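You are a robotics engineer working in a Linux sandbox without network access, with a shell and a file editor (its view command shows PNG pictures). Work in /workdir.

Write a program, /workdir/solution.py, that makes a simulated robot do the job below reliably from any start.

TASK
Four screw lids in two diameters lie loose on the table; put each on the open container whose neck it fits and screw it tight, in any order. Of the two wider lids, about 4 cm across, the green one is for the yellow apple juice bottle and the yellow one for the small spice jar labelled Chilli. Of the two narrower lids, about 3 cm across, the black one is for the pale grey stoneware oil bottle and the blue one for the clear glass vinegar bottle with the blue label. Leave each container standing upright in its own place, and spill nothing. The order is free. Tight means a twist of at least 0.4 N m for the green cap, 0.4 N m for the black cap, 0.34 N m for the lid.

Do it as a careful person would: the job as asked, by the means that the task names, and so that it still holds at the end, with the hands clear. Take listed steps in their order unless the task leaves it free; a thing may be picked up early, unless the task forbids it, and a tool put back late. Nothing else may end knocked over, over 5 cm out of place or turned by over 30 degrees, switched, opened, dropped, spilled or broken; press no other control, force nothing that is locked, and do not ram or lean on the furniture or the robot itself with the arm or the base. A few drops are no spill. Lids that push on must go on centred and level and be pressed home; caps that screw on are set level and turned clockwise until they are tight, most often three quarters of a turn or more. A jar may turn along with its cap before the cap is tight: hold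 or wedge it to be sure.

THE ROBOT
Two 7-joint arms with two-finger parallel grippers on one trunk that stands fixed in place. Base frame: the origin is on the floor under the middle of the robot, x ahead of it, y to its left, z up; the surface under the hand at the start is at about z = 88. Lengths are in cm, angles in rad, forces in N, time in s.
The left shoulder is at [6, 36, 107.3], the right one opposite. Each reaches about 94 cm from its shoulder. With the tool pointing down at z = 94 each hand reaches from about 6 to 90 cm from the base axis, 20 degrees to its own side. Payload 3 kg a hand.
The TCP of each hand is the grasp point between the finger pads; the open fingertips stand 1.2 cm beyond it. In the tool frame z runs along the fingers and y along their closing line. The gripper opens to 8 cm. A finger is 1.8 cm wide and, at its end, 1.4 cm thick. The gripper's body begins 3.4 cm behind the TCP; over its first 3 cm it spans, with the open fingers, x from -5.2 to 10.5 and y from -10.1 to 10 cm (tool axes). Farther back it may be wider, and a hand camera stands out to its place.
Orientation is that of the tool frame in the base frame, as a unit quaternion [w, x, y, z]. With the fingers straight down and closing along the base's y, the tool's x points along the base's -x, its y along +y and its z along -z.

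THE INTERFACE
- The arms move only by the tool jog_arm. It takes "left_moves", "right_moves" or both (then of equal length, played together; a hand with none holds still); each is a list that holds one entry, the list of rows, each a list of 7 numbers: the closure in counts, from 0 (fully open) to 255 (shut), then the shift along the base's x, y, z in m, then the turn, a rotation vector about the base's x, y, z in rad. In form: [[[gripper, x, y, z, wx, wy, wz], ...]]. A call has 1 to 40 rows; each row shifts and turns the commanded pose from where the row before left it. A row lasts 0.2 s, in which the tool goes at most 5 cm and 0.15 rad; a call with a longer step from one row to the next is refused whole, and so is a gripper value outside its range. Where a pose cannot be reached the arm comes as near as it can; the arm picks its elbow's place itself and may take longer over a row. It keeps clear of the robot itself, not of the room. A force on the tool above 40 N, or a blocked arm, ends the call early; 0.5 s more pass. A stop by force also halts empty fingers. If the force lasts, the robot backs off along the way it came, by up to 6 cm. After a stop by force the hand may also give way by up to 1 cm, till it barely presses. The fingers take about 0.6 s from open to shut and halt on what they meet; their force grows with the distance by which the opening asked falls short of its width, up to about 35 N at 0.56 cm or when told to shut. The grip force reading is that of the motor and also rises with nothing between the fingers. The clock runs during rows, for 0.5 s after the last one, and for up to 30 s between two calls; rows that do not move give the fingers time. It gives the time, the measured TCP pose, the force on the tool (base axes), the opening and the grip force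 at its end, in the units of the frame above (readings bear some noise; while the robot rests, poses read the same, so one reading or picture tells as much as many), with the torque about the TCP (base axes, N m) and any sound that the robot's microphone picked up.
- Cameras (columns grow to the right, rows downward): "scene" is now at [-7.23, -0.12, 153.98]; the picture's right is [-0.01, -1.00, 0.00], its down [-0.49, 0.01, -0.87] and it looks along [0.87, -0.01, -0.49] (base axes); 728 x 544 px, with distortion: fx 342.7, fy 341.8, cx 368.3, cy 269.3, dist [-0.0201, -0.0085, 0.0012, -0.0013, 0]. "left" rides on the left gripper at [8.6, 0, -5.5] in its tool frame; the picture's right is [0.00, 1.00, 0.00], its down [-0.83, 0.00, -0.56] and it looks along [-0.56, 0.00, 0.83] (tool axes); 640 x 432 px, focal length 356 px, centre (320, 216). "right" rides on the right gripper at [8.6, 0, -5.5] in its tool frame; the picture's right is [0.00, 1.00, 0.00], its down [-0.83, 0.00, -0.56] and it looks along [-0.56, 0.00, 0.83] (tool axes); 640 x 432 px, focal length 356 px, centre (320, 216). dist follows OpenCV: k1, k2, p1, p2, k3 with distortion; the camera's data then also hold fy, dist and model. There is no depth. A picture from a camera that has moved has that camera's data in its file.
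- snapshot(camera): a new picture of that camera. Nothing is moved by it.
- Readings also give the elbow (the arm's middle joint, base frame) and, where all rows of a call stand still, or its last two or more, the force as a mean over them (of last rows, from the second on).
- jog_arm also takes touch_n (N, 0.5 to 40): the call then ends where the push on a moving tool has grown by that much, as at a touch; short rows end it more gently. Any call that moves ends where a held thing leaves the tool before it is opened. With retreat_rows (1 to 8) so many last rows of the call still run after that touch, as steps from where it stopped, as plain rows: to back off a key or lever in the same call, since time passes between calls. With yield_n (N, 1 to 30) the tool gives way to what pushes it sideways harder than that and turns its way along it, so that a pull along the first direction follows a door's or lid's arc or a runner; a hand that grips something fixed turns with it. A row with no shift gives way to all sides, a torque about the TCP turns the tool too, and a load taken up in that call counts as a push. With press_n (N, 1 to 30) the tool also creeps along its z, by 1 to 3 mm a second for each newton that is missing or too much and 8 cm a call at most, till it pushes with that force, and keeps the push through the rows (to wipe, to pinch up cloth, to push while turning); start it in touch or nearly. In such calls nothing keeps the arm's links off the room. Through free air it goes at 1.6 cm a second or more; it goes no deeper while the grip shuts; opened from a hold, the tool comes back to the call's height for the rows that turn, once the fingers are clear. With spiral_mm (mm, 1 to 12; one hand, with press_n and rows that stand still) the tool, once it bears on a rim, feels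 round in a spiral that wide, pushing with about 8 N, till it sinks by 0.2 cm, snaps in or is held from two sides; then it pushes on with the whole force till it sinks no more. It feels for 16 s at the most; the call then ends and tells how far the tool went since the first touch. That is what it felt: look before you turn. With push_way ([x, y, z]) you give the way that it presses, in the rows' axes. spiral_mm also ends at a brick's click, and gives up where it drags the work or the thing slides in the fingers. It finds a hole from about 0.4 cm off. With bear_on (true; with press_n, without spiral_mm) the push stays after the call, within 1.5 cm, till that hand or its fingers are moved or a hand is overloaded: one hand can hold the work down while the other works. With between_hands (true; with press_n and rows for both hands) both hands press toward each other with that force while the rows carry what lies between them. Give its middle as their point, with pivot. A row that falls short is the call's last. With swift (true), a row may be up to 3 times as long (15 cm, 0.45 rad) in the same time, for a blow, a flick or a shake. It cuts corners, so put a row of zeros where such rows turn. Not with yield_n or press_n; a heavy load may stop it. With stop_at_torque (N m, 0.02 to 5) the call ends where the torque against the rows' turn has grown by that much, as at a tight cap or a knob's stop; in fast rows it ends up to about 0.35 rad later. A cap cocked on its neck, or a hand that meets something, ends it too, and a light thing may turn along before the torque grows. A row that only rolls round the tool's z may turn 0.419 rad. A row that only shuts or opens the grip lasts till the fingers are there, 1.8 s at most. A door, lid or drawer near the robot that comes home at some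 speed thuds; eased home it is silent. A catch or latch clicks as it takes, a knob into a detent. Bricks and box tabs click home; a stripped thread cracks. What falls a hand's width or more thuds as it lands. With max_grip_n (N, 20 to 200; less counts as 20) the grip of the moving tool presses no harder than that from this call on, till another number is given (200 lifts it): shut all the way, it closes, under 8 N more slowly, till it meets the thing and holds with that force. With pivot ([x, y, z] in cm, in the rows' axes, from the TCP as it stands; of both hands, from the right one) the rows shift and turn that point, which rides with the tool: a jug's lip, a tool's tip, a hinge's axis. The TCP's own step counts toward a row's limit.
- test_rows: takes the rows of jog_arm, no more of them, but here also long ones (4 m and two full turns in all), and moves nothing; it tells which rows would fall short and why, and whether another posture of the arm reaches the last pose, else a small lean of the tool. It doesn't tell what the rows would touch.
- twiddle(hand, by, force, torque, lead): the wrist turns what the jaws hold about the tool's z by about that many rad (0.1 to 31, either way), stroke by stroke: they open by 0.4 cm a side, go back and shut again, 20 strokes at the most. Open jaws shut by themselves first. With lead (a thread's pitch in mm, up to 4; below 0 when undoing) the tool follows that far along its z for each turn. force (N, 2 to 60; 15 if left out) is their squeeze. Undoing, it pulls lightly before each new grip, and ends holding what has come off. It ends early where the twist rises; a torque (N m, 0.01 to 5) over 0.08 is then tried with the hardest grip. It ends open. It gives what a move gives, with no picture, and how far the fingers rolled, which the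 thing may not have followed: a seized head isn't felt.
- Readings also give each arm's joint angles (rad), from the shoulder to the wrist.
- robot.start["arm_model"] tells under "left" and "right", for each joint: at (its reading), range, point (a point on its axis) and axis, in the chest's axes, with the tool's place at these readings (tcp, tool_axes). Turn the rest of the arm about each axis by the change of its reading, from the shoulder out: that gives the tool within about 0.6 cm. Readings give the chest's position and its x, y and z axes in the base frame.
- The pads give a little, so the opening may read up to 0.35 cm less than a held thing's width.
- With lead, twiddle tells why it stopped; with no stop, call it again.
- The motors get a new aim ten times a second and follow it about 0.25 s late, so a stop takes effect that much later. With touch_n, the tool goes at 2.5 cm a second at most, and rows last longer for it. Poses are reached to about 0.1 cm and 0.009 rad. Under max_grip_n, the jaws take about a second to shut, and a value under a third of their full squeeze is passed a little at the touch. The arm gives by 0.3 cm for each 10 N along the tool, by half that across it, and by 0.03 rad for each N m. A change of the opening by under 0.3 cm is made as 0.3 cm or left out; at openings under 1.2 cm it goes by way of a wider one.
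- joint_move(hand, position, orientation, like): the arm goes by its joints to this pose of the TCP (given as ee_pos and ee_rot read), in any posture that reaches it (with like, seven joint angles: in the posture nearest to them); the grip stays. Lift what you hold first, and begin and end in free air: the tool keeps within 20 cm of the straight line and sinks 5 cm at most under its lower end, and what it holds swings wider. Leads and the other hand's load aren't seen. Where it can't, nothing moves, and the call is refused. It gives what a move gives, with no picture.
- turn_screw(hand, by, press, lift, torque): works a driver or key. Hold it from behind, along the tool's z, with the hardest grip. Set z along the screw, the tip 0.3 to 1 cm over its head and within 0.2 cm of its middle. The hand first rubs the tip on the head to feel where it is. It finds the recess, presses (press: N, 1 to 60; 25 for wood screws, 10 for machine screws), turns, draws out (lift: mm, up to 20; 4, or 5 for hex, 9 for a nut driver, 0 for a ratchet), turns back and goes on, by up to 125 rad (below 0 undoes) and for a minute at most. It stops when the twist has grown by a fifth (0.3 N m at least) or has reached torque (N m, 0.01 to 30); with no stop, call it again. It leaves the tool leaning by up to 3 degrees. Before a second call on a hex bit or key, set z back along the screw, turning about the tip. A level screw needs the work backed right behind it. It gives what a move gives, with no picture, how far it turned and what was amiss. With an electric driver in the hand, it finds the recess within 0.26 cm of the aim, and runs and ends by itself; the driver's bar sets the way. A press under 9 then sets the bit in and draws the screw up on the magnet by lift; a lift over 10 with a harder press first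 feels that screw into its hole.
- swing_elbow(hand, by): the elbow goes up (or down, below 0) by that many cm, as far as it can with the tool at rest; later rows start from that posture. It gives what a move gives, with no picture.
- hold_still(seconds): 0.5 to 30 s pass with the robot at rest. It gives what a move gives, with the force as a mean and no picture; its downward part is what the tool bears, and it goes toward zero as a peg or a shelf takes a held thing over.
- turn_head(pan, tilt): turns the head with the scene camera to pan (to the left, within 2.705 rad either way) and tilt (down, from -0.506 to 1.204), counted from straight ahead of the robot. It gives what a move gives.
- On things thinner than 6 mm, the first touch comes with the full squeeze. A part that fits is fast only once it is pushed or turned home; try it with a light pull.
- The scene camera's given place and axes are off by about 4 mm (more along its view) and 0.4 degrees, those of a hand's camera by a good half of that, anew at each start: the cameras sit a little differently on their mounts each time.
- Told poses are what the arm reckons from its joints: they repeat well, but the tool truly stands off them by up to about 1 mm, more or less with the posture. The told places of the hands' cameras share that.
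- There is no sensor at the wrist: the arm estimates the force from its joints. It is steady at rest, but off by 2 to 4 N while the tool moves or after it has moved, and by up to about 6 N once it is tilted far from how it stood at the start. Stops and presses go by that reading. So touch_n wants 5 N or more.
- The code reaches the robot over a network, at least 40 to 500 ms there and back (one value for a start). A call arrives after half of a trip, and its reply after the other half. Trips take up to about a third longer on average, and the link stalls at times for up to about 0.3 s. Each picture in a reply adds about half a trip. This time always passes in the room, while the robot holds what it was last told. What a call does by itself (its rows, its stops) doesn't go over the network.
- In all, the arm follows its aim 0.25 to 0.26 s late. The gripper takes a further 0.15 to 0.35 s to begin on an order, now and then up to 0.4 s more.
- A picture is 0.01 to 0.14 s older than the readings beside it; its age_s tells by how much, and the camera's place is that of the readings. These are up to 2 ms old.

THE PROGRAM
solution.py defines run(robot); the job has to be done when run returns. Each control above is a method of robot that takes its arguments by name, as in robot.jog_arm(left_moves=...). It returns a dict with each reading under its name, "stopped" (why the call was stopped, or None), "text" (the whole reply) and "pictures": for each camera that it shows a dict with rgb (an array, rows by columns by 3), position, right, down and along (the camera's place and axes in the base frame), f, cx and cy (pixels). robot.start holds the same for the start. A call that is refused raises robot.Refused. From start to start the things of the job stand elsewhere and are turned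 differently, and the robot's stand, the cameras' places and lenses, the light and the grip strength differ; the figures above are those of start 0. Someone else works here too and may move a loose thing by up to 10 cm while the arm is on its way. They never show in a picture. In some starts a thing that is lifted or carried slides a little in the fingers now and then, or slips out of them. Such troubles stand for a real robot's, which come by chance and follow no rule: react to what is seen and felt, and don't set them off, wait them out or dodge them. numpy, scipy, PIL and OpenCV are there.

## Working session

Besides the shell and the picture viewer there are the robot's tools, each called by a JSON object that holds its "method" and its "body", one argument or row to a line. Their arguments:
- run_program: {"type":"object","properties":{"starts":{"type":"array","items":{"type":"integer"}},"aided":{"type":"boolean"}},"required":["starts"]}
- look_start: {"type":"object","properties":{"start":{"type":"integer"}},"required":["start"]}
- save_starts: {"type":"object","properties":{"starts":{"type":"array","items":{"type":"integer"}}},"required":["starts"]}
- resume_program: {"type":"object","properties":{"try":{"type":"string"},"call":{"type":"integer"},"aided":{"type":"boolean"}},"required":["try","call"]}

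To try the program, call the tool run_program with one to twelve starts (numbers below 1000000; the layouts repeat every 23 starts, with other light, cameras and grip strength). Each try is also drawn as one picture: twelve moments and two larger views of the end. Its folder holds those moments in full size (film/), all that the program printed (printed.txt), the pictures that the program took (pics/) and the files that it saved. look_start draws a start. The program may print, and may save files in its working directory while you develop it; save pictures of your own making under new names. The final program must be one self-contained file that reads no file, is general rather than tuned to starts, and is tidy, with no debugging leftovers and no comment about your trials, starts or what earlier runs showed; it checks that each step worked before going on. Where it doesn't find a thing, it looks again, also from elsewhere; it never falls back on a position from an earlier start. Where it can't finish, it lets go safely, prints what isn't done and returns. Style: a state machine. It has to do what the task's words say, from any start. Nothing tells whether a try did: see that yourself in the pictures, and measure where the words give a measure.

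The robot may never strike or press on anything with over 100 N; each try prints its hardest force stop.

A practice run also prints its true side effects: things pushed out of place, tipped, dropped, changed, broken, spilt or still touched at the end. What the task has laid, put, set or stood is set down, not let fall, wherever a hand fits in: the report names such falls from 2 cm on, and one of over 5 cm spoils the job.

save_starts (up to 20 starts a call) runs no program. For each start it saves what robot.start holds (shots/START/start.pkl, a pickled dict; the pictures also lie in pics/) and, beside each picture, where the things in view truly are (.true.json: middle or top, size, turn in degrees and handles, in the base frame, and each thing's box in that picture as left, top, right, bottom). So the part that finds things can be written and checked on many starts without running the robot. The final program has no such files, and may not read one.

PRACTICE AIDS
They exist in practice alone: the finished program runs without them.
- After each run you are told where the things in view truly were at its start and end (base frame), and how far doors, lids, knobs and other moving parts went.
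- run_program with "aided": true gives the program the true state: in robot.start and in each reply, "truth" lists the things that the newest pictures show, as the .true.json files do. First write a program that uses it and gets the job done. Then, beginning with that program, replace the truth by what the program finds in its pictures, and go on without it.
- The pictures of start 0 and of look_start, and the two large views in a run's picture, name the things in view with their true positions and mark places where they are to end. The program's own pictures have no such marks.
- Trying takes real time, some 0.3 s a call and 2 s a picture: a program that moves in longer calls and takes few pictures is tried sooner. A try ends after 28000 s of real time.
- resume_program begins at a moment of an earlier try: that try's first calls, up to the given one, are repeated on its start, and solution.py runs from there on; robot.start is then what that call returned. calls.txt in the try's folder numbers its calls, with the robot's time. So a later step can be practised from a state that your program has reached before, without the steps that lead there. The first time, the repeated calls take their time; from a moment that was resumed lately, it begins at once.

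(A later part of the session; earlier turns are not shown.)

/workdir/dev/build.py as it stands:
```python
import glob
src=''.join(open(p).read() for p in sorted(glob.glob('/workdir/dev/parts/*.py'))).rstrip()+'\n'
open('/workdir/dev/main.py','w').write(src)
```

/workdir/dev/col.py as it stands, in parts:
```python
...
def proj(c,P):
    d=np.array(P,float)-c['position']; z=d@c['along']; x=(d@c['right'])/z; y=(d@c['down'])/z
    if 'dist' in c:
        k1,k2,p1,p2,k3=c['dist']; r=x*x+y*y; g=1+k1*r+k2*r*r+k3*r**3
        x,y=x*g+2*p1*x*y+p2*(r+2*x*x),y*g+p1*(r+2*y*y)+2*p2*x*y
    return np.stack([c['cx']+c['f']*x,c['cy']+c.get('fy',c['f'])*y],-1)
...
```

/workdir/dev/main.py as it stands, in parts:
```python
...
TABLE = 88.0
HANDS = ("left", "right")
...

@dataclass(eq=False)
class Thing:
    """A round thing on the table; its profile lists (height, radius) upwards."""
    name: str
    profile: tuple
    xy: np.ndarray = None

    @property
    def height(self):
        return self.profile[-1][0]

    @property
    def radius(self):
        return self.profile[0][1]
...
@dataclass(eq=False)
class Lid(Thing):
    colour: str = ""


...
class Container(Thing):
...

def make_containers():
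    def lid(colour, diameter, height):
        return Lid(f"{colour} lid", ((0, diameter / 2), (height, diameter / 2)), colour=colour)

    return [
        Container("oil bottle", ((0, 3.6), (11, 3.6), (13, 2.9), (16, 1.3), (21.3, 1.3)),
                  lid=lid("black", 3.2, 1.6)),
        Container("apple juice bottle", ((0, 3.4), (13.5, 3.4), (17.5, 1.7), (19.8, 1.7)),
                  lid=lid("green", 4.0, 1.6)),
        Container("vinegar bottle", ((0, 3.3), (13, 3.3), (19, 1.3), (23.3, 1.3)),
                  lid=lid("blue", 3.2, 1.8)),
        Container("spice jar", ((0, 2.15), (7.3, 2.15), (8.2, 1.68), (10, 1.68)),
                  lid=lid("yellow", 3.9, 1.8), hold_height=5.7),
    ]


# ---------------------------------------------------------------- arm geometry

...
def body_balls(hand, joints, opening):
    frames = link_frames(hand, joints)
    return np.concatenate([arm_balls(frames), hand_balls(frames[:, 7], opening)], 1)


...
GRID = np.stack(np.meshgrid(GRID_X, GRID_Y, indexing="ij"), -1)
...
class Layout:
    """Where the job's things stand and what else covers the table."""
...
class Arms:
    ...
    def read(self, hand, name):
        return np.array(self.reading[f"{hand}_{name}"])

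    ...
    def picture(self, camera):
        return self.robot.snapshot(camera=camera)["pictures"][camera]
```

{"method": "run_program", "body": {
  "starts": [12,13,14,15,16,17,18,19,20,21,22],
  "aided": true
}}

```text
start 12: the program ran to its end; ended at 22 s after 14 calls; force stops 0; side effects: none; picture: runs/010_start12/film.png
truly, at the start (base frame, cm): apple juice bottle middle [57.5, 38.5, 97.9], turned -156.0 degrees; stoneware oil bottle middle [61.8, 22.1, 98.6], turned -95.0 degrees; condiment bottle middle [58.0, -39.4, 99.6], turned 14.0 degrees; spice jar middle [60.0, -11.2, 93.0], turned 48.0 degrees
truly, at the end (base frame, cm): apple juice bottle middle [57.5, 38.5, 97.9], turned -156.0 degrees; stoneware oil bottle middle [61.8, 22.1, 98.6], turned -95.0 degrees; condiment bottle middle [58.0, -39.4, 99.6], turned 14.0 degrees; spice jar middle [60.0, -11.2, 93.0], turned 48.0 degrees; parsley bunch middle [90.0, -64.1, 107.7], turned -90.0 degrees; beef short rib middle [65.6, -66.7, 90.7], turned 10.0 degrees

start 13: the program ran to its end; ended at 17 s after 14 calls; force stops 0; side effects: none; picture: runs/010_start13/film.png
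truly, at the start (base frame, cm): apple juice bottle middle [46.7, 41.2, 97.9], turned 175.0 degrees; stoneware oil bottle middle [56.2, 15.7, 98.6], turned 21.0 degrees; condiment bottle middle [40.2, -30.2, 99.6], turned -14.0 degrees; spice jar middle [51.6, -2.6, 93.0], turned 117.0 degrees; lid middle [45.0, -18.0, 88.9], turned -90.0 degrees; lid middle [45.0, -4.0, 88.9], turned -90.0 degrees; green cap middle [45.0, 25.0, 88.8], turned -90.0 degrees; lime middle [80.0, -29.5, 92.4], turned -87.0 degrees; lime middle [83.3, -24.2, 92.5], turned -92.0 degrees
truly, at the end (base frame, cm): apple juice bottle middle [46.7, 41.2, 97.9], turned 175.0 degrees; stoneware oil bottle middle [56.2, 15.7, 98.6], turned 21.0 degrees; condiment bottle middle [40.2, -30.2, 99.6], turned -14.0 degrees; spice jar middle [51.6, -2.6, 93.0], turned 117.0 degrees; parsley bunch middle [85.0, -59.1, 107.7], turned -90.0 degrees; beef short rib middle [60.6, -61.7, 90.7], turned 10.0 degrees; red cherry middle [70.5, 39.3, 89.6], turned 160.0 degrees; steel stone dish middle [70.5, 54.0, 89.5], turned -90.0 degrees; cherry stone middle [70.4, 51.8, 88.7], turned -168.0 degrees; red cherry middle [72.3, 41.3, 89.6], turned 110.0 degrees

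start 14: the program ran to its end; ended at 18 s after 14 calls; force stops 0; side effects: none; picture: runs/010_start14/film.png
truly, at the start (base frame, cm): apple juice bottle middle [59.6, 33.1, 97.9], turned 143.0 degrees; stoneware oil bottle middle [54.9, 12.3, 98.6], turned 74.0 degrees; condiment bottle middle [63.1, -21.6, 99.6], turned -35.0 degrees; spice jar middle [56.4, -1.1, 93.0], turned -94.0 degrees; green cap middle [55.0, 20.0, 88.8], turned -90.0 degrees
truly, at the end (base frame, cm): apple juice bottle middle [59.6, 33.1, 97.9], turned 143.0 degrees; stoneware oil bottle middle [54.9, 12.3, 98.6], turned 74.0 degrees; condiment bottle middle [63.1, -21.6, 99.6], turned -35.0 degrees; spice jar middle [56.4, -1.1, 93.0], turned -94.0 degrees

start 15: the program ran to its end; ended at 17 s after 14 calls; force stops 0; side effects: none; picture: runs/010_start15/film.png
truly, at the start (base frame, cm): apple juice bottle middle [64.9, 34.0, 97.9], turned 124.0 degrees; stoneware oil bottle middle [62.1, 6.1, 98.6], turned -3.0 degrees; condiment bottle middle [62.0, -35.5, 99.6], turned 48.0 degrees; spice jar middle [63.9, -13.5, 93.0], turned 50.0 degrees; lid middle [55.0, -18.0, 88.9], turned -90.0 degrees; green cap middle [55.0, 25.0, 88.8], turned -90.0 degrees; lime middle [90.0, -29.4, 92.4], turned -87.0 degrees
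truly, at the end (base frame, cm): apple juice bottle middle [64.9, 34.0, 97.9], turned 124.0 degrees; stoneware oil bottle middle [62.1, 6.1, 98.6], turned -3.0 degrees; condiment bottle middle [62.0, -35.5, 99.6], turned 48.0 degrees; spice jar middle [63.9, -13.5, 93.0], turned 50.0 degrees; beef short rib middle [70.6, -61.7, 90.7], turned 10.0 degrees

start 16: the program ran to its end; ended at 16 s after 14 calls; force stops 0; side effects: none; picture: runs/010_start16/film.png
truly, at the start (base frame, cm): apple juice bottle middle [46.1, 44.1, 97.9], turned 157.0 degrees; stoneware oil bottle middle [56.5, 23.1, 98.6], turned -92.0 degrees; condiment bottle middle [55.4, -33.0, 99.6], turned -124.0 degrees; spice jar middle [44.6, 16.2, 93.0], turned 90.0 degrees; lid middle [50.0, -13.0, 88.9], turned -90.0 degrees; lid middle [50.0, 1.0, 88.9], turned -90.0 degrees
truly, at the end (base frame, cm): apple juice bottle middle [46.1, 44.1, 97.9], turned 157.0 degrees; stoneware oil bottle middle [56.5, 23.1, 98.6], turned -92.0 degrees; condiment bottle middle [55.4, -33.0, 99.6], turned -124.0 degrees; spice jar middle [44.6, 16.2, 93.0], turned 90.0 degrees; beef short rib middle [65.6, -56.7, 90.7], turned 10.0 degrees; parsley bunch middle [90.0, -54.1, 107.7], turned -90.0 degrees; green cap middle [50.0, 30.0, 88.8], turned -90.0 degrees; beef short rib middle [67.0, -65.0, 90.7], turned 12.0 degrees

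start 17: the program ran to its end; ended at 16 s after 14 calls; force stops 0; side effects: none; picture: runs/010_start17/film.png
truly, at the start (base frame, cm): apple juice bottle middle [60.2, 36.8, 97.9], turned -117.0 degrees; stoneware oil bottle middle [57.1, 17.0, 98.6], turned -92.0 degrees; condiment bottle middle [57.8, -26.0, 99.6], turned -33.0 degrees; spice jar middle [57.4, 0.6, 93.0], turned 147.0 degrees; lid middle [50.0, -18.0, 88.9], turned -90.0 degrees; lid middle [50.0, -4.0, 88.9], turned -90.0 degrees; black cap middle [50.0, 10.0, 88.8], turned -90.0 degrees
truly, at the end (base frame, cm): apple juice bottle middle [60.2, 36.8, 97.9], turned -117.0 degrees; stoneware oil bottle middle [57.1, 17.0, 98.6], turned -92.0 degrees; condiment bottle middle [57.8, -26.0, 99.6], turned -33.0 degrees; spice jar middle [57.4, 0.6, 93.0], turned 147.0 degrees; beef short rib middle [65.6, -61.7, 90.7], turned 10.0 degrees; parsley bunch middle [90.0, -59.1, 107.7], turned -90.0 degrees; green cap middle [50.0, 25.0, 88.8], turned -90.0 degrees

start 18: the program ran to its end; ended at 16 s after 14 calls; force stops 0; side effects: none; picture: runs/010_start18/film.png
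truly, at the start (base frame, cm): apple juice bottle middle [58.4, 24.3, 97.9], turned -37.0 degrees; stoneware oil bottle middle [60.3, 7.9, 98.6], turned -62.0 degrees; condiment bottle middle [57.8, -17.9, 99.6], turned -125.0 degrees; spice jar middle [46.9, -11.8, 93.0], turned 107.0 degrees; lid middle [50.0, -18.0, 88.9], turned -90.0 degrees; lid middle [50.0, -4.0, 88.9], turned -90.0 degrees
truly, at the end (base frame, cm): apple juice bottle middle [58.4, 24.3, 97.9], turned -37.0 degrees; stoneware oil bottle middle [60.3, 7.9, 98.6], turned -62.0 degrees; condiment bottle middle [57.8, -17.9, 99.6], turned -125.0 degrees; spice jar middle [46.9, -11.8, 93.0], turned 107.0 degrees; beef short rib middle [65.6, -61.7, 90.7], turned 10.0 degrees; parsley bunch middle [90.0, -59.1, 107.7], turned -90.0 degrees; green cap middle [50.0, 25.0, 88.8], turned -90.0 degrees

start 19: the program ran to its end; ended at 18 s after 14 calls; force stops 0; side effects: none; picture: runs/010_start19/film.png
truly, at the start (base frame, cm): apple juice bottle middle [53.7, 44.2, 97.9], turned -56.0 degrees; stoneware oil bottle middle [59.3, 20.7, 98.6], turned -122.0 degrees; condiment bottle middle [54.5, -37.5, 99.6], turned -49.0 degrees; spice jar middle [56.8, 1.2, 93.0], turned -66.0 degrees; lid middle [50.0, -18.0, 88.9], turned -90.0 degrees; green cap middle [50.0, 25.0, 88.8], turned -90.0 degrees; lid middle [50.0, -4.0, 88.9], turned -90.0 degrees; lime middle [85.0, -29.5, 92.4], turned -87.0 degrees; red cherry middle [76.1, 36.7, 89.6], turned -149.0 degrees; red cherry middle [75.5, 39.3, 89.6], turned 160.0 degrees; lime middle [88.3, -24.2, 92.5], turned -92.0 degrees; red cherry middle [78.4, 35.4, 89.6], turned -90.0 degrees; red cherry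 middle [78.5, 38.4, 89.6], turned -100.0 degrees; red cherry middle [77.3, 41.3, 89.6], turned 110.0 degrees; white cherry bowl middle [78.5, 38.5, 90.1], turned -90.0 degrees; red cherry middle [80.8, 36.6, 89.6], turned -41.0 degrees
truly, at the end (base frame, cm): apple juice bottle middle [53.7, 44.2, 97.9], turned -56.0 degrees; stoneware oil bottle middle [59.3, 20.7, 98.6], turned -122.0 degrees; condiment bottle middle [54.5, -37.5, 99.6], turned -49.0 degrees; spice jar middle [56.8, 1.2, 93.0], turned -66.0 degrees; beef short rib middle [65.6, -61.7, 90.7], turned 10.0 degrees; parsley bunch middle [90.0, -59.1, 107.7], turned -90.0 degrees; green cap middle [50.0, 25.0, 88.8], turned -90.0 degrees

start 20: the program ran to its end; ended at 19 s after 14 calls; force stops 0; side effects: none; picture: runs/010_start20/film.png
truly, at the start (base frame, cm): apple juice bottle middle [57.7, 36.4, 97.9], turned -169.0 degrees; stoneware oil bottle middle [56.0, 14.5, 98.6], turned -51.0 degrees; condiment bottle middle [41.2, -35.0, 99.6], turned -1.0 degrees; spice jar middle [50.1, -2.6, 93.0], turned 42.0 degrees; green cap middle [45.0, 20.0, 88.8], turned -90.0 degrees; lid middle [45.0, -23.0, 88.9], turned -90.0 degrees; lid middle [45.0, -9.0, 88.9], turned -90.0 degrees; black cap middle [45.0, 5.0, 88.8], turned -90.0 degrees
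truly, at the end (base frame, cm): apple juice bottle middle [57.7, 36.4, 97.9], turned -169.0 degrees; stoneware oil bottle middle [56.0, 14.5, 98.6], turned -51.0 degrees; condiment bottle middle [41.2, -35.0, 99.6], turned -1.0 degrees; spice jar middle [50.1, -2.6, 93.0], turned 42.0 degrees; parsley bunch middle [85.0, -64.1, 107.7], turned -90.0 degrees; beef short rib middle [60.6, -66.7, 90.7], turned 10.0 degrees; cherry stone middle [69.4, 48.6, 88.7], turned -43.0 degrees; cherry stone middle [69.4, 47.5, 88.7], turned 4.0 degrees; cherry stone middle [69.3, 49.8, 88.7], turned -90.0 degrees; steel stone dish middle [70.5, 49.0, 89.5], turned -90.0 degrees; cherry stone middle [70.4, 48.1, 88.7], turned 145.0 degrees; cherry stone middle [70.4, 46.8, 88.7], turned -168.0 degrees; cherry stone middle [70.5, 49.4, 88.7], turned 98.0 degrees; cherry stone middle [70.6, 50.6, 88.7], turned 51.0 degrees; cherry stone middle [71.7, 48.6, 88.7], turned -74.0 degrees; cherry stone middle [71.6, 49.8, 88.7], turned -121.0 degrees

start 21: the program ran to its end; ended at 18 s after 14 calls; force stops 0; side effects: none; picture: runs/010_start21/film.png
truly, at the start (base frame, cm): apple juice bottle middle [44.2, 32.0, 97.9], turned -97.0 degrees; stoneware oil bottle middle [59.8, 26.5, 98.6], turned -152.0 degrees; condiment bottle middle [60.3, -16.8, 99.6], turned 64.0 degrees; spice jar middle [58.9, -8.2, 93.0], turned -154.0 degrees; green cap middle [50.0, 20.0, 88.8], turned -90.0 degrees; lid middle [50.0, -23.0, 88.9], turned -90.0 degrees; black cap middle [50.0, 5.0, 88.8], turned -90.0 degrees; lid middle [50.0, -9.0, 88.9], turned -90.0 degrees
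truly, at the end (base frame, cm): apple juice bottle middle [44.2, 32.0, 97.9], turned -97.0 degrees; stoneware oil bottle middle [59.8, 26.5, 98.6], turned -152.0 degrees; condiment bottle middle [60.3, -16.8, 99.6], turned 64.0 degrees; spice jar middle [58.9, -8.2, 93.0], turned -154.0 degrees; beef short rib middle [65.6, -66.7, 90.7], turned 10.0 degrees; parsley bunch middle [90.0, -64.1, 107.7], turned -90.0 degrees

start 22: the program ran to its end; ended at 21 s after 14 calls; force stops 0; side effects: none; picture: runs/010_start22/film.png
truly, at the start (base frame, cm): apple juice bottle middle [49.1, 39.8, 97.9], turned -68.0 degrees; stoneware oil bottle middle [58.8, 19.9, 98.6], turned -51.0 degrees; condiment bottle middle [55.0, -30.4, 99.6], turned -23.0 degrees; spice jar middle [59.5, -21.9, 93.0], turned 91.0 degrees; lid middle [50.0, -13.0, 88.9], turned -90.0 degrees; lid middle [50.0, 1.0, 88.9], turned -90.0 degrees; green cap middle [50.0, 30.0, 88.8], turned -90.0 degrees; black cap middle [50.0, 15.0, 88.8], turned -90.0 degrees
truly, at the end (base frame, cm): apple juice bottle middle [49.1, 39.8, 97.9], turned -68.0 degrees; stoneware oil bottle middle [58.8, 19.9, 98.6], turned -51.0 degrees; condiment bottle middle [55.0, -30.4, 99.6], turned -23.0 degrees; spice jar middle [59.5, -21.9, 93.0], turned 91.0 degrees; beef short rib middle [65.6, -56.7, 90.7], turned 10.0 degrees; parsley bunch middle [90.0, -54.1, 107.7], turned -90.0 degrees; green cap middle [50.0, 30.0, 88.8], turned -90.0 degrees; beef short rib middle [67.0, -65.0, 90.7], turned 12.0 degrees
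```

```bash
cd /workdir/dev; cat > v1.py <<'EOF'
import pickle,numpy as np,cv2,sys,json
from col import proj
L=json.load(open('layouts.json'))
rows=[]
for s in (13,16,18,21,22):
    d=pickle.load(open(f'../runs/010_start{s}/survey.pkl','rb'))[0]['pics']; r=[]
    for n,h in (('vinegar',11),('spice',5),('apple',10),('oil',10)):
        for c in ('scene','left','right'):
            cam=d[c]; P=np.array([*L[str(s)][n],88+h]); u=proj(cam,P); k=np.linalg.norm(P-cam['position'])/cam['f']*7.0*(1.8 if n=='spice' else 1)
            r.append(cv2.warpAffine(cam['rgb'],np.array([[k,0,60-k*u[0]],[0,k,85-k*u[1]]]),(120,170),flags=cv2.INTER_CUBIC))
    rows.append(np.hstack(r))
cv2.imwrite('../out/a.png',np.vstack(rows)[...,::-1])
EOF
python3 v1.py
```

```text
(no output)
```

View /workdir/out/a.png

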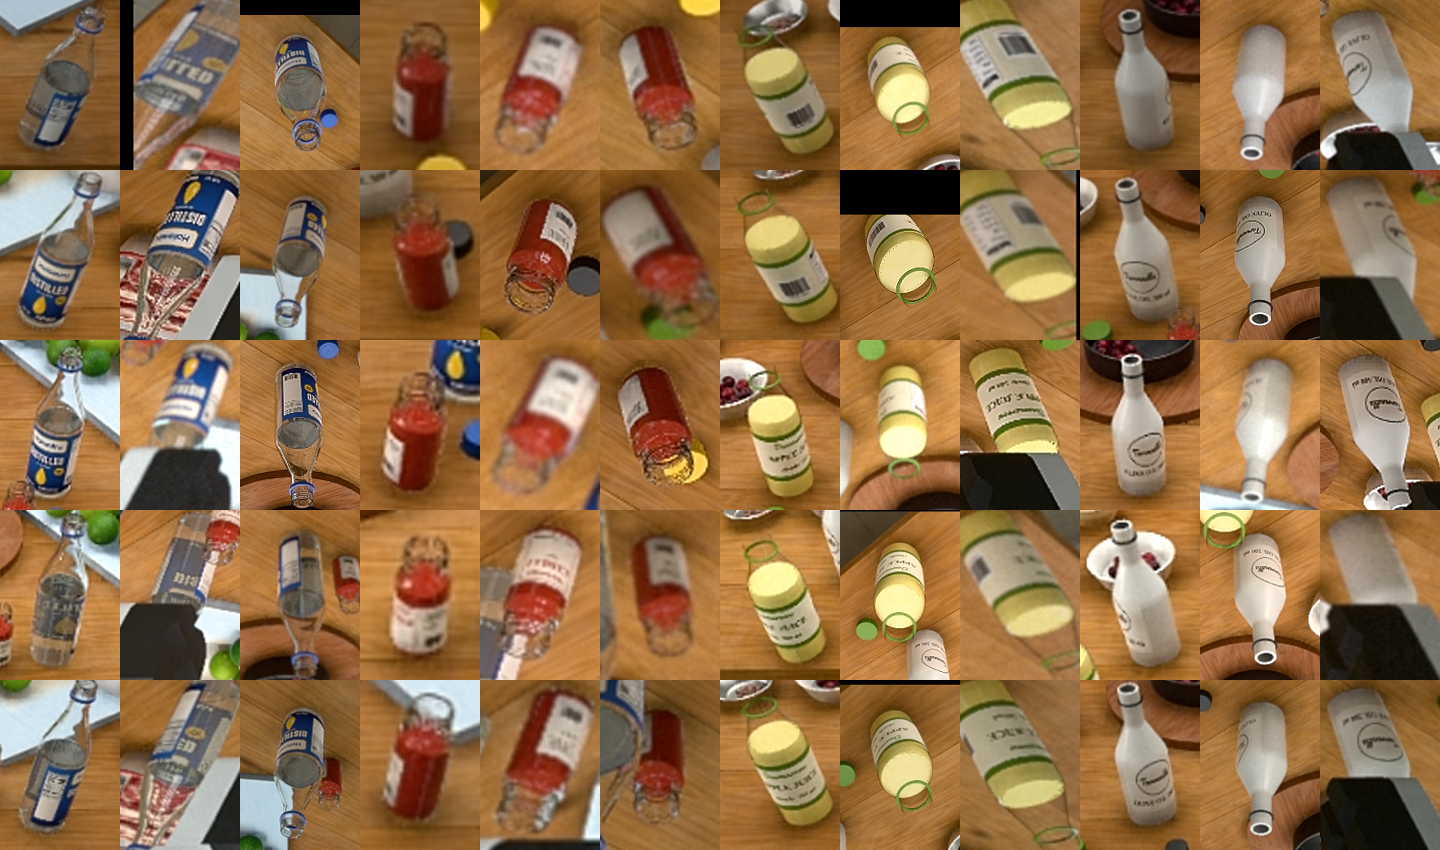

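```bash
cd /workdir/dev; python3 - <<'EOF'
p='parts/20_things.py'; s=open(p).read()
s=s.replace('''@dataclass(eq=False)
class Thing:
    """A round thing on the table; its profile lists (height, radius) upwards."""
    name: str
    profile: tuple
    xy: np.ndarray = None
''','''@dataclass(eq=False)
class Thing:
    """A round thing on the table; its profile lists (height, radius) upwards.

    It looks like a cylinder up to `level`, with one colour on top and others on its side.
    """
    name: str
    profile: tuple
    level: float
    colour: str
    side_colours: tuple = ()
    xy: np.ndarray = None
''')
s=s.replace('''class Lid(Thing):
    colour: str = ""
''','''class Lid(Thing):
    pass
''')
a=s.index('def make_containers')
s=s[:a]+'''def make_containers():
    def lid(colour, diameter, height):
        return Lid(f"{colour} lid", ((0, diameter / 2), (height, diameter / 2)), height, colour)

    return [
        Container("oil bottle", ((0, 3.6), (11, 3.6), (13, 2.9), (16, 1.3), (21.3, 1.3)),
                  11.0, "pale", ("grey",), lid=lid("black", 3.2, 1.6)),
        Container("apple juice bottle", ((0, 3.4), (13.5, 3.4), (17.5, 1.7), (19.8, 1.7)),
                  12.9, "juice", ("pale", "green"), lid=lid("green", 4.0, 1.6)),
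        Container("vinegar bottle", ((0, 3.3), (13, 3.3), (19, 1.3), (23.3, 1.3)),
                  12.5, "grey", ("pale", "blue"), lid=lid("blue", 3.2, 1.8)),
        Container("spice jar", ((0, 2.15), (7.3, 2.15), (8.2, 1.68), (10, 1.68)),
                  7.3, "red", ("pale",), lid=lid("yellow", 3.9, 1.8), hold_height=5.7),
    ]


'''
open(p,'w').write(s)
EOF
cat > parts/50_see.py <<'EOF'
# ---------------------------------------------------------------- seeing

# Ranges of hue (degrees), saturation and brightness (as a share of the table's).
COLOURS = {
    "wood": ((24, 38), (0.5, 0.95), (0.35, 1.5)),
    "green": ((66, 105), (0.35, 1.1), (0.3, 1.5)),
    "black": ((-400, 400), (-1, 0.33), (-1, 0.7)),
    "yellow": ((38, 53), (0.5, 1.1), (0.8, 9)),
    "blue": ((205, 240), (0.25, 1.1), (0.3, 1.6)),
    "juice": ((43, 68), (0.2, 0.62), (0.6, 9)),
    "red": ((-12, 20), (0.55, 1.1), (0.3, 1.5)),
    "pale": ((-400, 400), (-1, 0.3), (0.75, 9)),
    "grey": ((-400, 400), (-1, 0.47), (0.35, 1.0)),
}
COLOUR_SOFTNESS = (5, 0.12, 0.15)


def ring(xy, radius, height, angles):
    """Points on level circles round upright axes; the arguments broadcast."""
    x, y = xy[..., :1] + radius * np.cos(angles), xy[..., 1:] + radius * np.sin(angles)
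    return np.stack(np.broadcast_arrays(x, y, TABLE + height), -1)


class View:
    """A picture with its camera, its colour maps and the mask of what it shows unhidden."""

    def __init__(self, picture, robot_balls):
        self.camera = picture
        self.position = np.array(picture["position"])
        self.axes = np.array([picture["right"], picture["down"], picture["along"]])
        self.rgb = cv2.GaussianBlur(picture["rgb"].astype(np.float32) / 255, (0, 0), 0.8)
        hue, saturation, value = cv2.split(cv2.cvtColor(self.rgb, cv2.COLOR_RGB2HSV))
        wood = (abs(hue - 31) < 7) & (saturation > 0.5)
        brightness = np.percentile(value[wood], 60) if wood.sum() > 2000 else 0.6
        self.channels = ((hue + 60) % 360 - 60, saturation, value / brightness)
        self.maps = {}
        self.clear = np.ones(hue.shape, np.float32)
        for *centre, radius in robot_balls:
            depth = (centre - self.position) @ self.axes[2]
            if depth > radius + 1:
                column, row = self.project(np.array(centre))
                size = 1.5 * picture["f"] * radius / depth
                cv2.circle(self.clear, (int(column), int(row)), int(size), 0, -1)

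    def project(self, points):
        local = (points - self.position) @ self.axes.T
        x, y = np.clip(np.moveaxis(local[..., :2] / np.maximum(local[..., 2:], 1e-3), -1, 0), -2, 2)
        k1, k2, p1, p2, k3 = self.camera.get("dist", np.zeros(5))
        r2 = x * x + y * y
        gain = 1 + r2 * (k1 + r2 * (k2 + r2 * k3))
        x, y = x * gain + 2 * p1 * x * y + p2 * (r2 + 2 * x * x), y * gain + p1 * (r2 + 2 * y * y) + 2 * p2 * x * y
        f = self.camera["f"]
        return np.stack([self.camera["cx"] + f * x, self.camera["cy"] + self.camera.get("fy", f) * y], -1)

    def colour(self, *names):
        """How well each pixel fits any of these colours, from 0 to 1."""
        for name in set(names) - set(self.maps):
            fits = [np.minimum(channel - low, high - channel) / softness + 0.5
                    for channel, (low, high), softness in zip(self.channels, COLOURS[name], COLOUR_SOFTNESS)]
            self.maps[name] = np.clip(np.min(fits, 0), 0, 1)
        return np.minimum(sum(self.maps[name] for name in names), 1)

    def sample(self, image, points):
        pixels = self.project(points).astype(np.float32)
        return cv2.remap(image, pixels, None, cv2.INTER_LINEAR, borderMode=cv2.BORDER_CONSTANT)

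    def hide(self, thing):
        """Mask a thing, so that it is not taken for what lies behind it."""
        angles = np.linspace(0, 2 * np.pi, 24)
        circles = [self.project(ring(thing.xy, radius + 0.5, height, angles)) for height, radius in thing.profile]
        for pair in zip(circles, circles[1:]):
            cv2.fillConvexPoly(self.clear, cv2.convexHull(np.vstack(pair).astype(np.int32)), 0)

    def outline(self, thing, places):
        """Angles and heights along a thing's outline as seen from here, for each place."""
        towards = self.position[:2] - places
        facing = np.arctan2(towards[:, 1:], towards[:, :1])
        edge = np.arccos(thing.radius / np.maximum(np.linalg.norm(towards, axis=1, keepdims=True), thing.radius))
        arc = np.linspace(-0.85, 0.85, 7)
        side = np.arange(0.5, thing.level, 1.5)
        angles = [facing + edge * arc, facing + np.pi + (np.pi - edge) * arc,
                  facing + edge + 0 * side, facing - edge + 0 * side]
        return np.hstack(angles), np.concatenate([0 * arc + 0.1, 0 * arc + thing.level, side, side])

    def evidence(self, thing, places, band):
        """For each place: how well the thing's top and outline fit, and how much of each is in sight."""
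        top = np.concatenate([ring(places, share * thing.radius, thing.level, np.arange(count) * 2 * np.pi / count)
                              for share, count in ((0.25, 3), (0.65, 7))], 1)
        angles, heights = self.outline(thing, places)
        inner, outer = (ring(places, thing.radius + offset, heights, angles) for offset in (-band, band))
        body = self.colour(thing.colour, *thing.side_colours)
        fits = (self.sample(self.colour(thing.colour), top), self.sample(body, inner) * (1 - self.sample(body, outer)))
        in_sight = (self.sample(self.clear, top), self.sample(self.clear, inner) * self.sample(self.clear, outer))
        return np.array([[(fit * seen).mean(1) for fit, seen in zip(fits, in_sight)],
                         [seen.mean(1) for seen in in_sight]])


def match(views, thing, places, band):
    """How well a thing at each place explains the views, from 0 to 1."""
    fit, in_sight = sum(view.evidence(thing, places, band) for view in views)
    return np.sqrt((fit / np.maximum(in_sight + 0.1, 0.7)).prod(0))


def around(xy, reach, step):
    offsets = np.arange(-reach, reach + step / 2, step)
    return xy + np.array(list(product(offsets, offsets)))


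def search(views, thing, places):
    """The place that fits a thing best, and how well."""
    scores = match(views, thing, places, 0.7)
    found = []
    for _ in range(3):
        rough = places[scores.argmax()]
        scores[np.linalg.norm(places - rough, axis=1) < 3] = 0
        near = around(rough, 1.2, 0.2)
        found.append((match(views, thing, near, 0.7).max(), near[match(views, thing, near, 0.4).argmax()]))
    score, xy = max(found, key=lambda pair: pair[0])
    return xy, score


EOF
python3 build.py
cat > t5.py <<'EOF'
from main import *
import pickle,json,sys,time,glob
np.set_printoptions(precision=2,suppress=True,linewidth=200)
L=json.load(open('layouts.json'))
def balls(r): return np.vstack([body_balls(h,np.array(r[h+'_joint angles']),r[h+'_grip_width'])[0] for h in HANDS])
def load(kind,s,i=0):
    if kind=='shots': r=pickle.load(open(f'../shots/{s}/start.pkl','rb')); pics=r['pictures']
    else: d=pickle.load(open(f'../runs/{kind}_start{s}/survey.pkl','rb'))[i]; r=d['reading']; pics=d['pics']
    return [View(p,balls(r)) for p in pics.values()]
def truth(s,t): return np.array(L[str(s%23)][t.colour if isinstance(t,Lid) else t.name.split()[0]])
if __name__=='__main__':
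  places=GRID[8:62,18:-18].reshape(-1,2)
  kind=sys.argv[1]
  for s in range(int(sys.argv[2]),int(sys.argv[3])):
    views=load(kind,s); lay=Layout(); out=f'{s:2d}'; t0=time.time()
    for t in lay.containers+lay.lids:
        xy,sc=search(views,t,places); tr=truth(s,t)
        xy2,sc2=search(views,t,places[np.linalg.norm(places-tr,axis=1)>4])
        e=np.linalg.norm(xy-tr); out+=f' |{t.name[:3]} {e:.1f} {sc:.2f}/{sc2:.2f}'+(f'{xy2.round()}' if sc2>sc-0.2 else '')
        t.xy=tr
        for v in views: v.hide(t)
    print(out,'%.1fs'%(time.time()-t0))
EOF
export OMP_NUM_THREADS=1 OPENBLAS_NUM_THREADS=1; python3 t5.py 010 12 23 >/tmp/a.txt & python3 t5.py 009 0 12 > /tmp/b.txt; wait; cat /tmp/b.txt /tmp/a.txt
```

```text
 0 |oil 0.3 0.87/0.47 |app 0.3 0.78/0.43 |vin 0.4 0.76/0.46 |spi 0.4 0.66/0.42 |bla 0.8 0.60/0.58[30. 44.] |gre 0.4 0.87/0.00 |blu 0.2 0.91/0.11 |yel 0.4 0.93/0.30 2.4s
 1 |oil 0.2 0.75/0.56[63.  7.] |app 0.8 0.70/0.48 |vin 0.4 0.80/0.40 |spi 0.5 0.67/0.50[ 65. -59.] |bla 54.7 0.65/0.65[77. 58.] |gre 0.3 0.79/0.32 |blu 0.8 0.73/0.00 |yel 0.3 0.65/0.25 2.1s
 2 |oil 0.2 0.91/0.45 |app 0.6 0.54/0.40[58. 17.] |vin 0.1 0.73/0.46 |spi 0.7 0.68/0.43 |bla 54.7 0.66/0.66[77. 53.] |gre 0.2 0.82/0.14 |blu 0.4 0.81/0.18 |yel 0.6 0.72/0.24 2.2s
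 3 |oil 0.2 0.90/0.55 |app 0.2 0.79/0.42 |vin 0.4 0.80/0.46 |spi 0.2 0.74/0.51 |bla 54.5 0.65/0.65[80. 55.] |gre 0.2 0.87/0.16 |blu 0.2 0.93/0.11 |yel 0.2 0.94/0.16 2.1s
 4 |oil 0.3 0.88/0.55 |app 0.1 0.64/0.35 |vin 0.4 0.81/0.49 |spi 0.8 0.72/0.52 |bla 0.6 0.69/0.56[ 29. -26.] |gre 0.4 0.91/0.21 |blu 0.7 0.91/0.17 |yel 0.6 0.86/0.20 2.2s
 5 |oil 0.8 0.89/0.49 |app 0.8 0.85/0.52 |vin 0.3 0.83/0.60 |spi 0.1 0.61/0.48[ 65. -59.] |bla 54.4 0.69/0.69[77. 57.] |gre 0.4 0.87/0.20 |blu 0.4 0.94/0.22 |yel 0.4 0.89/0.17 2.3s
 6 |oil 0.8 0.81/0.56 |app 0.8 0.54/0.29 |vin 0.5 0.71/0.48 |spi 0.4 0.64/0.43 |bla 54.7 0.59/0.59[77. 52.] |gre 0.4 0.84/0.00 |blu 0.3 0.90/0.14 |yel 0.2 0.92/0.27 2.2s
 7 |oil 0.6 0.74/0.55[ 65. -33.] |app 0.2 0.70/0.46 |vin 0.2 0.85/0.48 |spi 0.3 0.79/0.51 |bla 54.7 0.67/0.67[72. 58.] |gre 0.0 0.78/0.28 |blu 0.4 0.80/0.17 |yel 0.2 0.85/0.20 2.2s
 8 |oil 0.4 0.85/0.54 |app 0.4 0.77/0.47 |vin 0.3 0.68/0.44 |spi 0.5 0.66/0.55[ 64. -54.] |bla 65.9 0.58/0.58[ 28. -47.] |gre 0.2 0.74/0.16 |blu 0.2 0.81/0.12 |yel 0.2 0.78/0.20 2.2s
 9 |oil 0.3 0.88/0.50 |app 0.4 0.72/0.40 |vin 0.2 0.87/0.48 |spi 1.0 0.62/0.49[ 60. -59.] |bla 1.0 0.66/0.62[71. 57.] |gre 0.3 0.91/0.37 |blu 0.4 0.89/0.15 |yel 0.6 0.85/0.21 2.3s
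10 |oil 0.4 0.90/0.57 |app 0.6 0.59/0.35 |vin 0.4 0.80/0.44 |spi 0.3 0.74/0.45 |bla 54.5 0.67/0.67[77. 52.] |gre 0.2 0.91/0.14 |blu 0.0 0.74/0.15 |yel 0.4 0.80/0.19 2.3s
11 |oil 0.4 0.88/0.53 |app 0.2 0.73/0.36 |vin 0.2 0.88/0.54 |spi 0.5 0.66/0.48[ 61. -57.] |bla 53.4 0.78/0.78[75. 59.] |gre 0.3 0.89/0.30 |blu 0.4 0.87/0.14 |yel 0.2 0.91/0.24 2.3s
12 |oil 0.1 0.87/0.48 |app 0.3 0.78/0.41 |vin 0.4 0.77/0.55 |spi 0.0 0.66/0.36 |bla 53.1 0.65/0.65[79. 49.] |gre 0.0 0.80/0.17 |blu 0.2 0.79/0.18 |yel 0.4 0.73/0.24 2.4s
13 |oil 0.3 0.91/0.57 |app 0.2 0.77/0.48 |vin 0.4 0.90/0.63 |spi 0.4 0.73/0.42 |bla 0.4 0.71/0.67[33. 37.] |gre 0.2 0.94/0.26 |blu 0.2 0.95/0.27 |yel 0.2 0.95/0.22 2.1s
14 |oil 0.1 0.88/0.48 |app 0.6 0.79/0.47 |vin 0.5 0.89/0.43 |spi 0.2 0.76/0.20 |bla 64.1 0.65/0.65[ 42. -58.] |gre 0.2 0.88/0.00 |blu 0.4 0.91/0.15 |yel 0.4 0.90/0.21 2.3s
15 |oil 0.3 0.86/0.49 |app 0.5 0.69/0.46 |vin 0.4 0.84/0.44 |spi 0.3 0.75/0.54 |bla 49.9 0.80/0.80[41. 58.] |gre 0.2 0.80/0.08 |blu 0.3 0.91/0.14 |yel 0.3 0.80/0.29 2.2s
16 |oil 0.1 0.88/0.48 |app 0.1 0.74/0.52 |vin 0.3 0.88/0.42 |spi 0.4 0.74/0.50 |bla 63.3 0.64/0.64[ 37. -47.] |gre 0.2 0.89/0.00 |blu 0.0 0.91/0.14 |yel 0.0 0.94/0.15 2.4s
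17 |oil 0.5 0.89/0.51 |app 0.4 0.73/0.48 |vin 0.2 0.85/0.52 |spi 0.8 0.72/0.48 |bla 0.4 0.65/0.64[38. 46.] |gre 0.4 0.85/0.18 |blu 0.2 0.87/0.07 |yel 0.3 0.91/0.21 2.4s
18 |oil 0.4 0.90/0.47 |app 0.4 0.65/0.35 |vin 0.5 0.87/0.46 |spi 0.2 0.69/0.52[ 67. -59.] |bla 37.0 0.66/0.66[37. 45.] |gre 0.2 0.83/0.15 |blu 0.3 0.72/0.17 |yel 0.2 0.67/0.23 2.3s
19 |oil 0.9 0.85/0.47 |app 0.1 0.75/0.53 |vin 0.1 0.72/0.44 |spi 0.7 0.67/0.48[ 64. -59.] |bla 54.6 0.65/0.65[77. 58.] |gre 0.4 0.85/0.18 |blu 0.2 0.80/0.04 |yel 0.6 0.92/0.27 2.4s
20 |oil 0.4 0.91/0.52 |app 0.5 0.70/0.38 |vin 0.2 0.87/0.47 |spi 0.4 0.72/0.45 |bla 53.5 0.75/0.75[75. 50.] |gre 0.4 0.87/0.33 |blu 0.0 0.83/0.16 |yel 0.3 0.92/0.17 2.4s
21 |oil 0.1 0.91/0.47 |app 0.2 0.82/0.43 |vin 0.1 0.85/0.50 |spi 0.8 0.71/0.37 |bla 54.5 0.66/0.66[76. 53.] |gre 0.6 0.88/0.13 |blu 0.2 0.86/0.17 |yel 0.3 0.89/0.20 2.4s
22 |oil 0.4 0.87/0.49 |app 0.8 0.82/0.40 |vin 0.2 0.84/0.49 |spi 0.3 0.63/0.52[ 66. -55.] |bla 34.1 0.65/0.65[38. 47.] |gre 0.3 0.74/0.20 |blu 0.3 0.76/0.16 |yel 0.4 0.83/0.18 2.4s
```

```bash
cd /workdir/dev; cat > t6.py <<'EOF'
from t5 import *
for s in (12,14,15,18,20,22):
    views=load('010',s); lay=Layout(); t=lay.lids[0]; tr=truth(s,t); out=''
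    for v in views:
        near=around(tr,1,0.2); e=v.evidence(t,near,0.7); i=(e[0].prod(0)).argmax()
        top=ring(near[i:i+1],0.5,t.level,np.arange(4)*1.57)
        out+=f' | {e[0,:,i]} hsv {np.array([v.sample(c,top).mean() for c in v.channels])}'
    print(s,out)
views=load('010',18); ims=[]
for v in views:
    im=v.rgb*(0.5+0.5*v.clear[...,None]); im[...,1]=np.maximum(im[...,1],v.colour('black')*v.clear); ims.append(cv2.resize(im,(640,432)))
cv2.imwrite('../out/a.png',(np.hstack(ims)[...,::-1]*255).astype(np.uint8))
EOF
python3 t6.py
```

```text
12  | [0.98 0.56] hsv [202.53   0.06   0.46] | [0.92 0.93] hsv [217.6    0.09   0.58] | [0.98 0.52] hsv [228.3    0.03   0.37]
14  | [0.97 0.51] hsv [94.64  0.02  0.42] | [0.76 0.49] hsv [39.06  0.05  0.36] | [0.94 0.55] hsv [209.3    0.04   0.26]
15  | [0.95 0.51] hsv [21.94  0.07  0.45] | [0.94 0.68] hsv [8.03 0.02 0.46] | [0.97 0.46] hsv [15.21  0.06  0.33]
18  | [0.98 0.54] hsv [12.73  0.03  0.44] | [0.95 0.89] hsv [202.53   0.02   0.52] | [0.98 0.49] hsv [34.07  0.04  0.32]
20  | [0.99 0.57] hsv [67.71  0.03  0.43] | [0.92 0.66] hsv [177.91   0.04   0.46] | [0.95 0.51] hsv [41.45  0.02  0.28]
22  | [0.99 0.5 ] hsv [57.18  0.04  0.37] | [0.95 0.94] hsv [154.17   0.02   0.49] | [0.97 0.44] hsv [115.64   0.06   0.26]
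```

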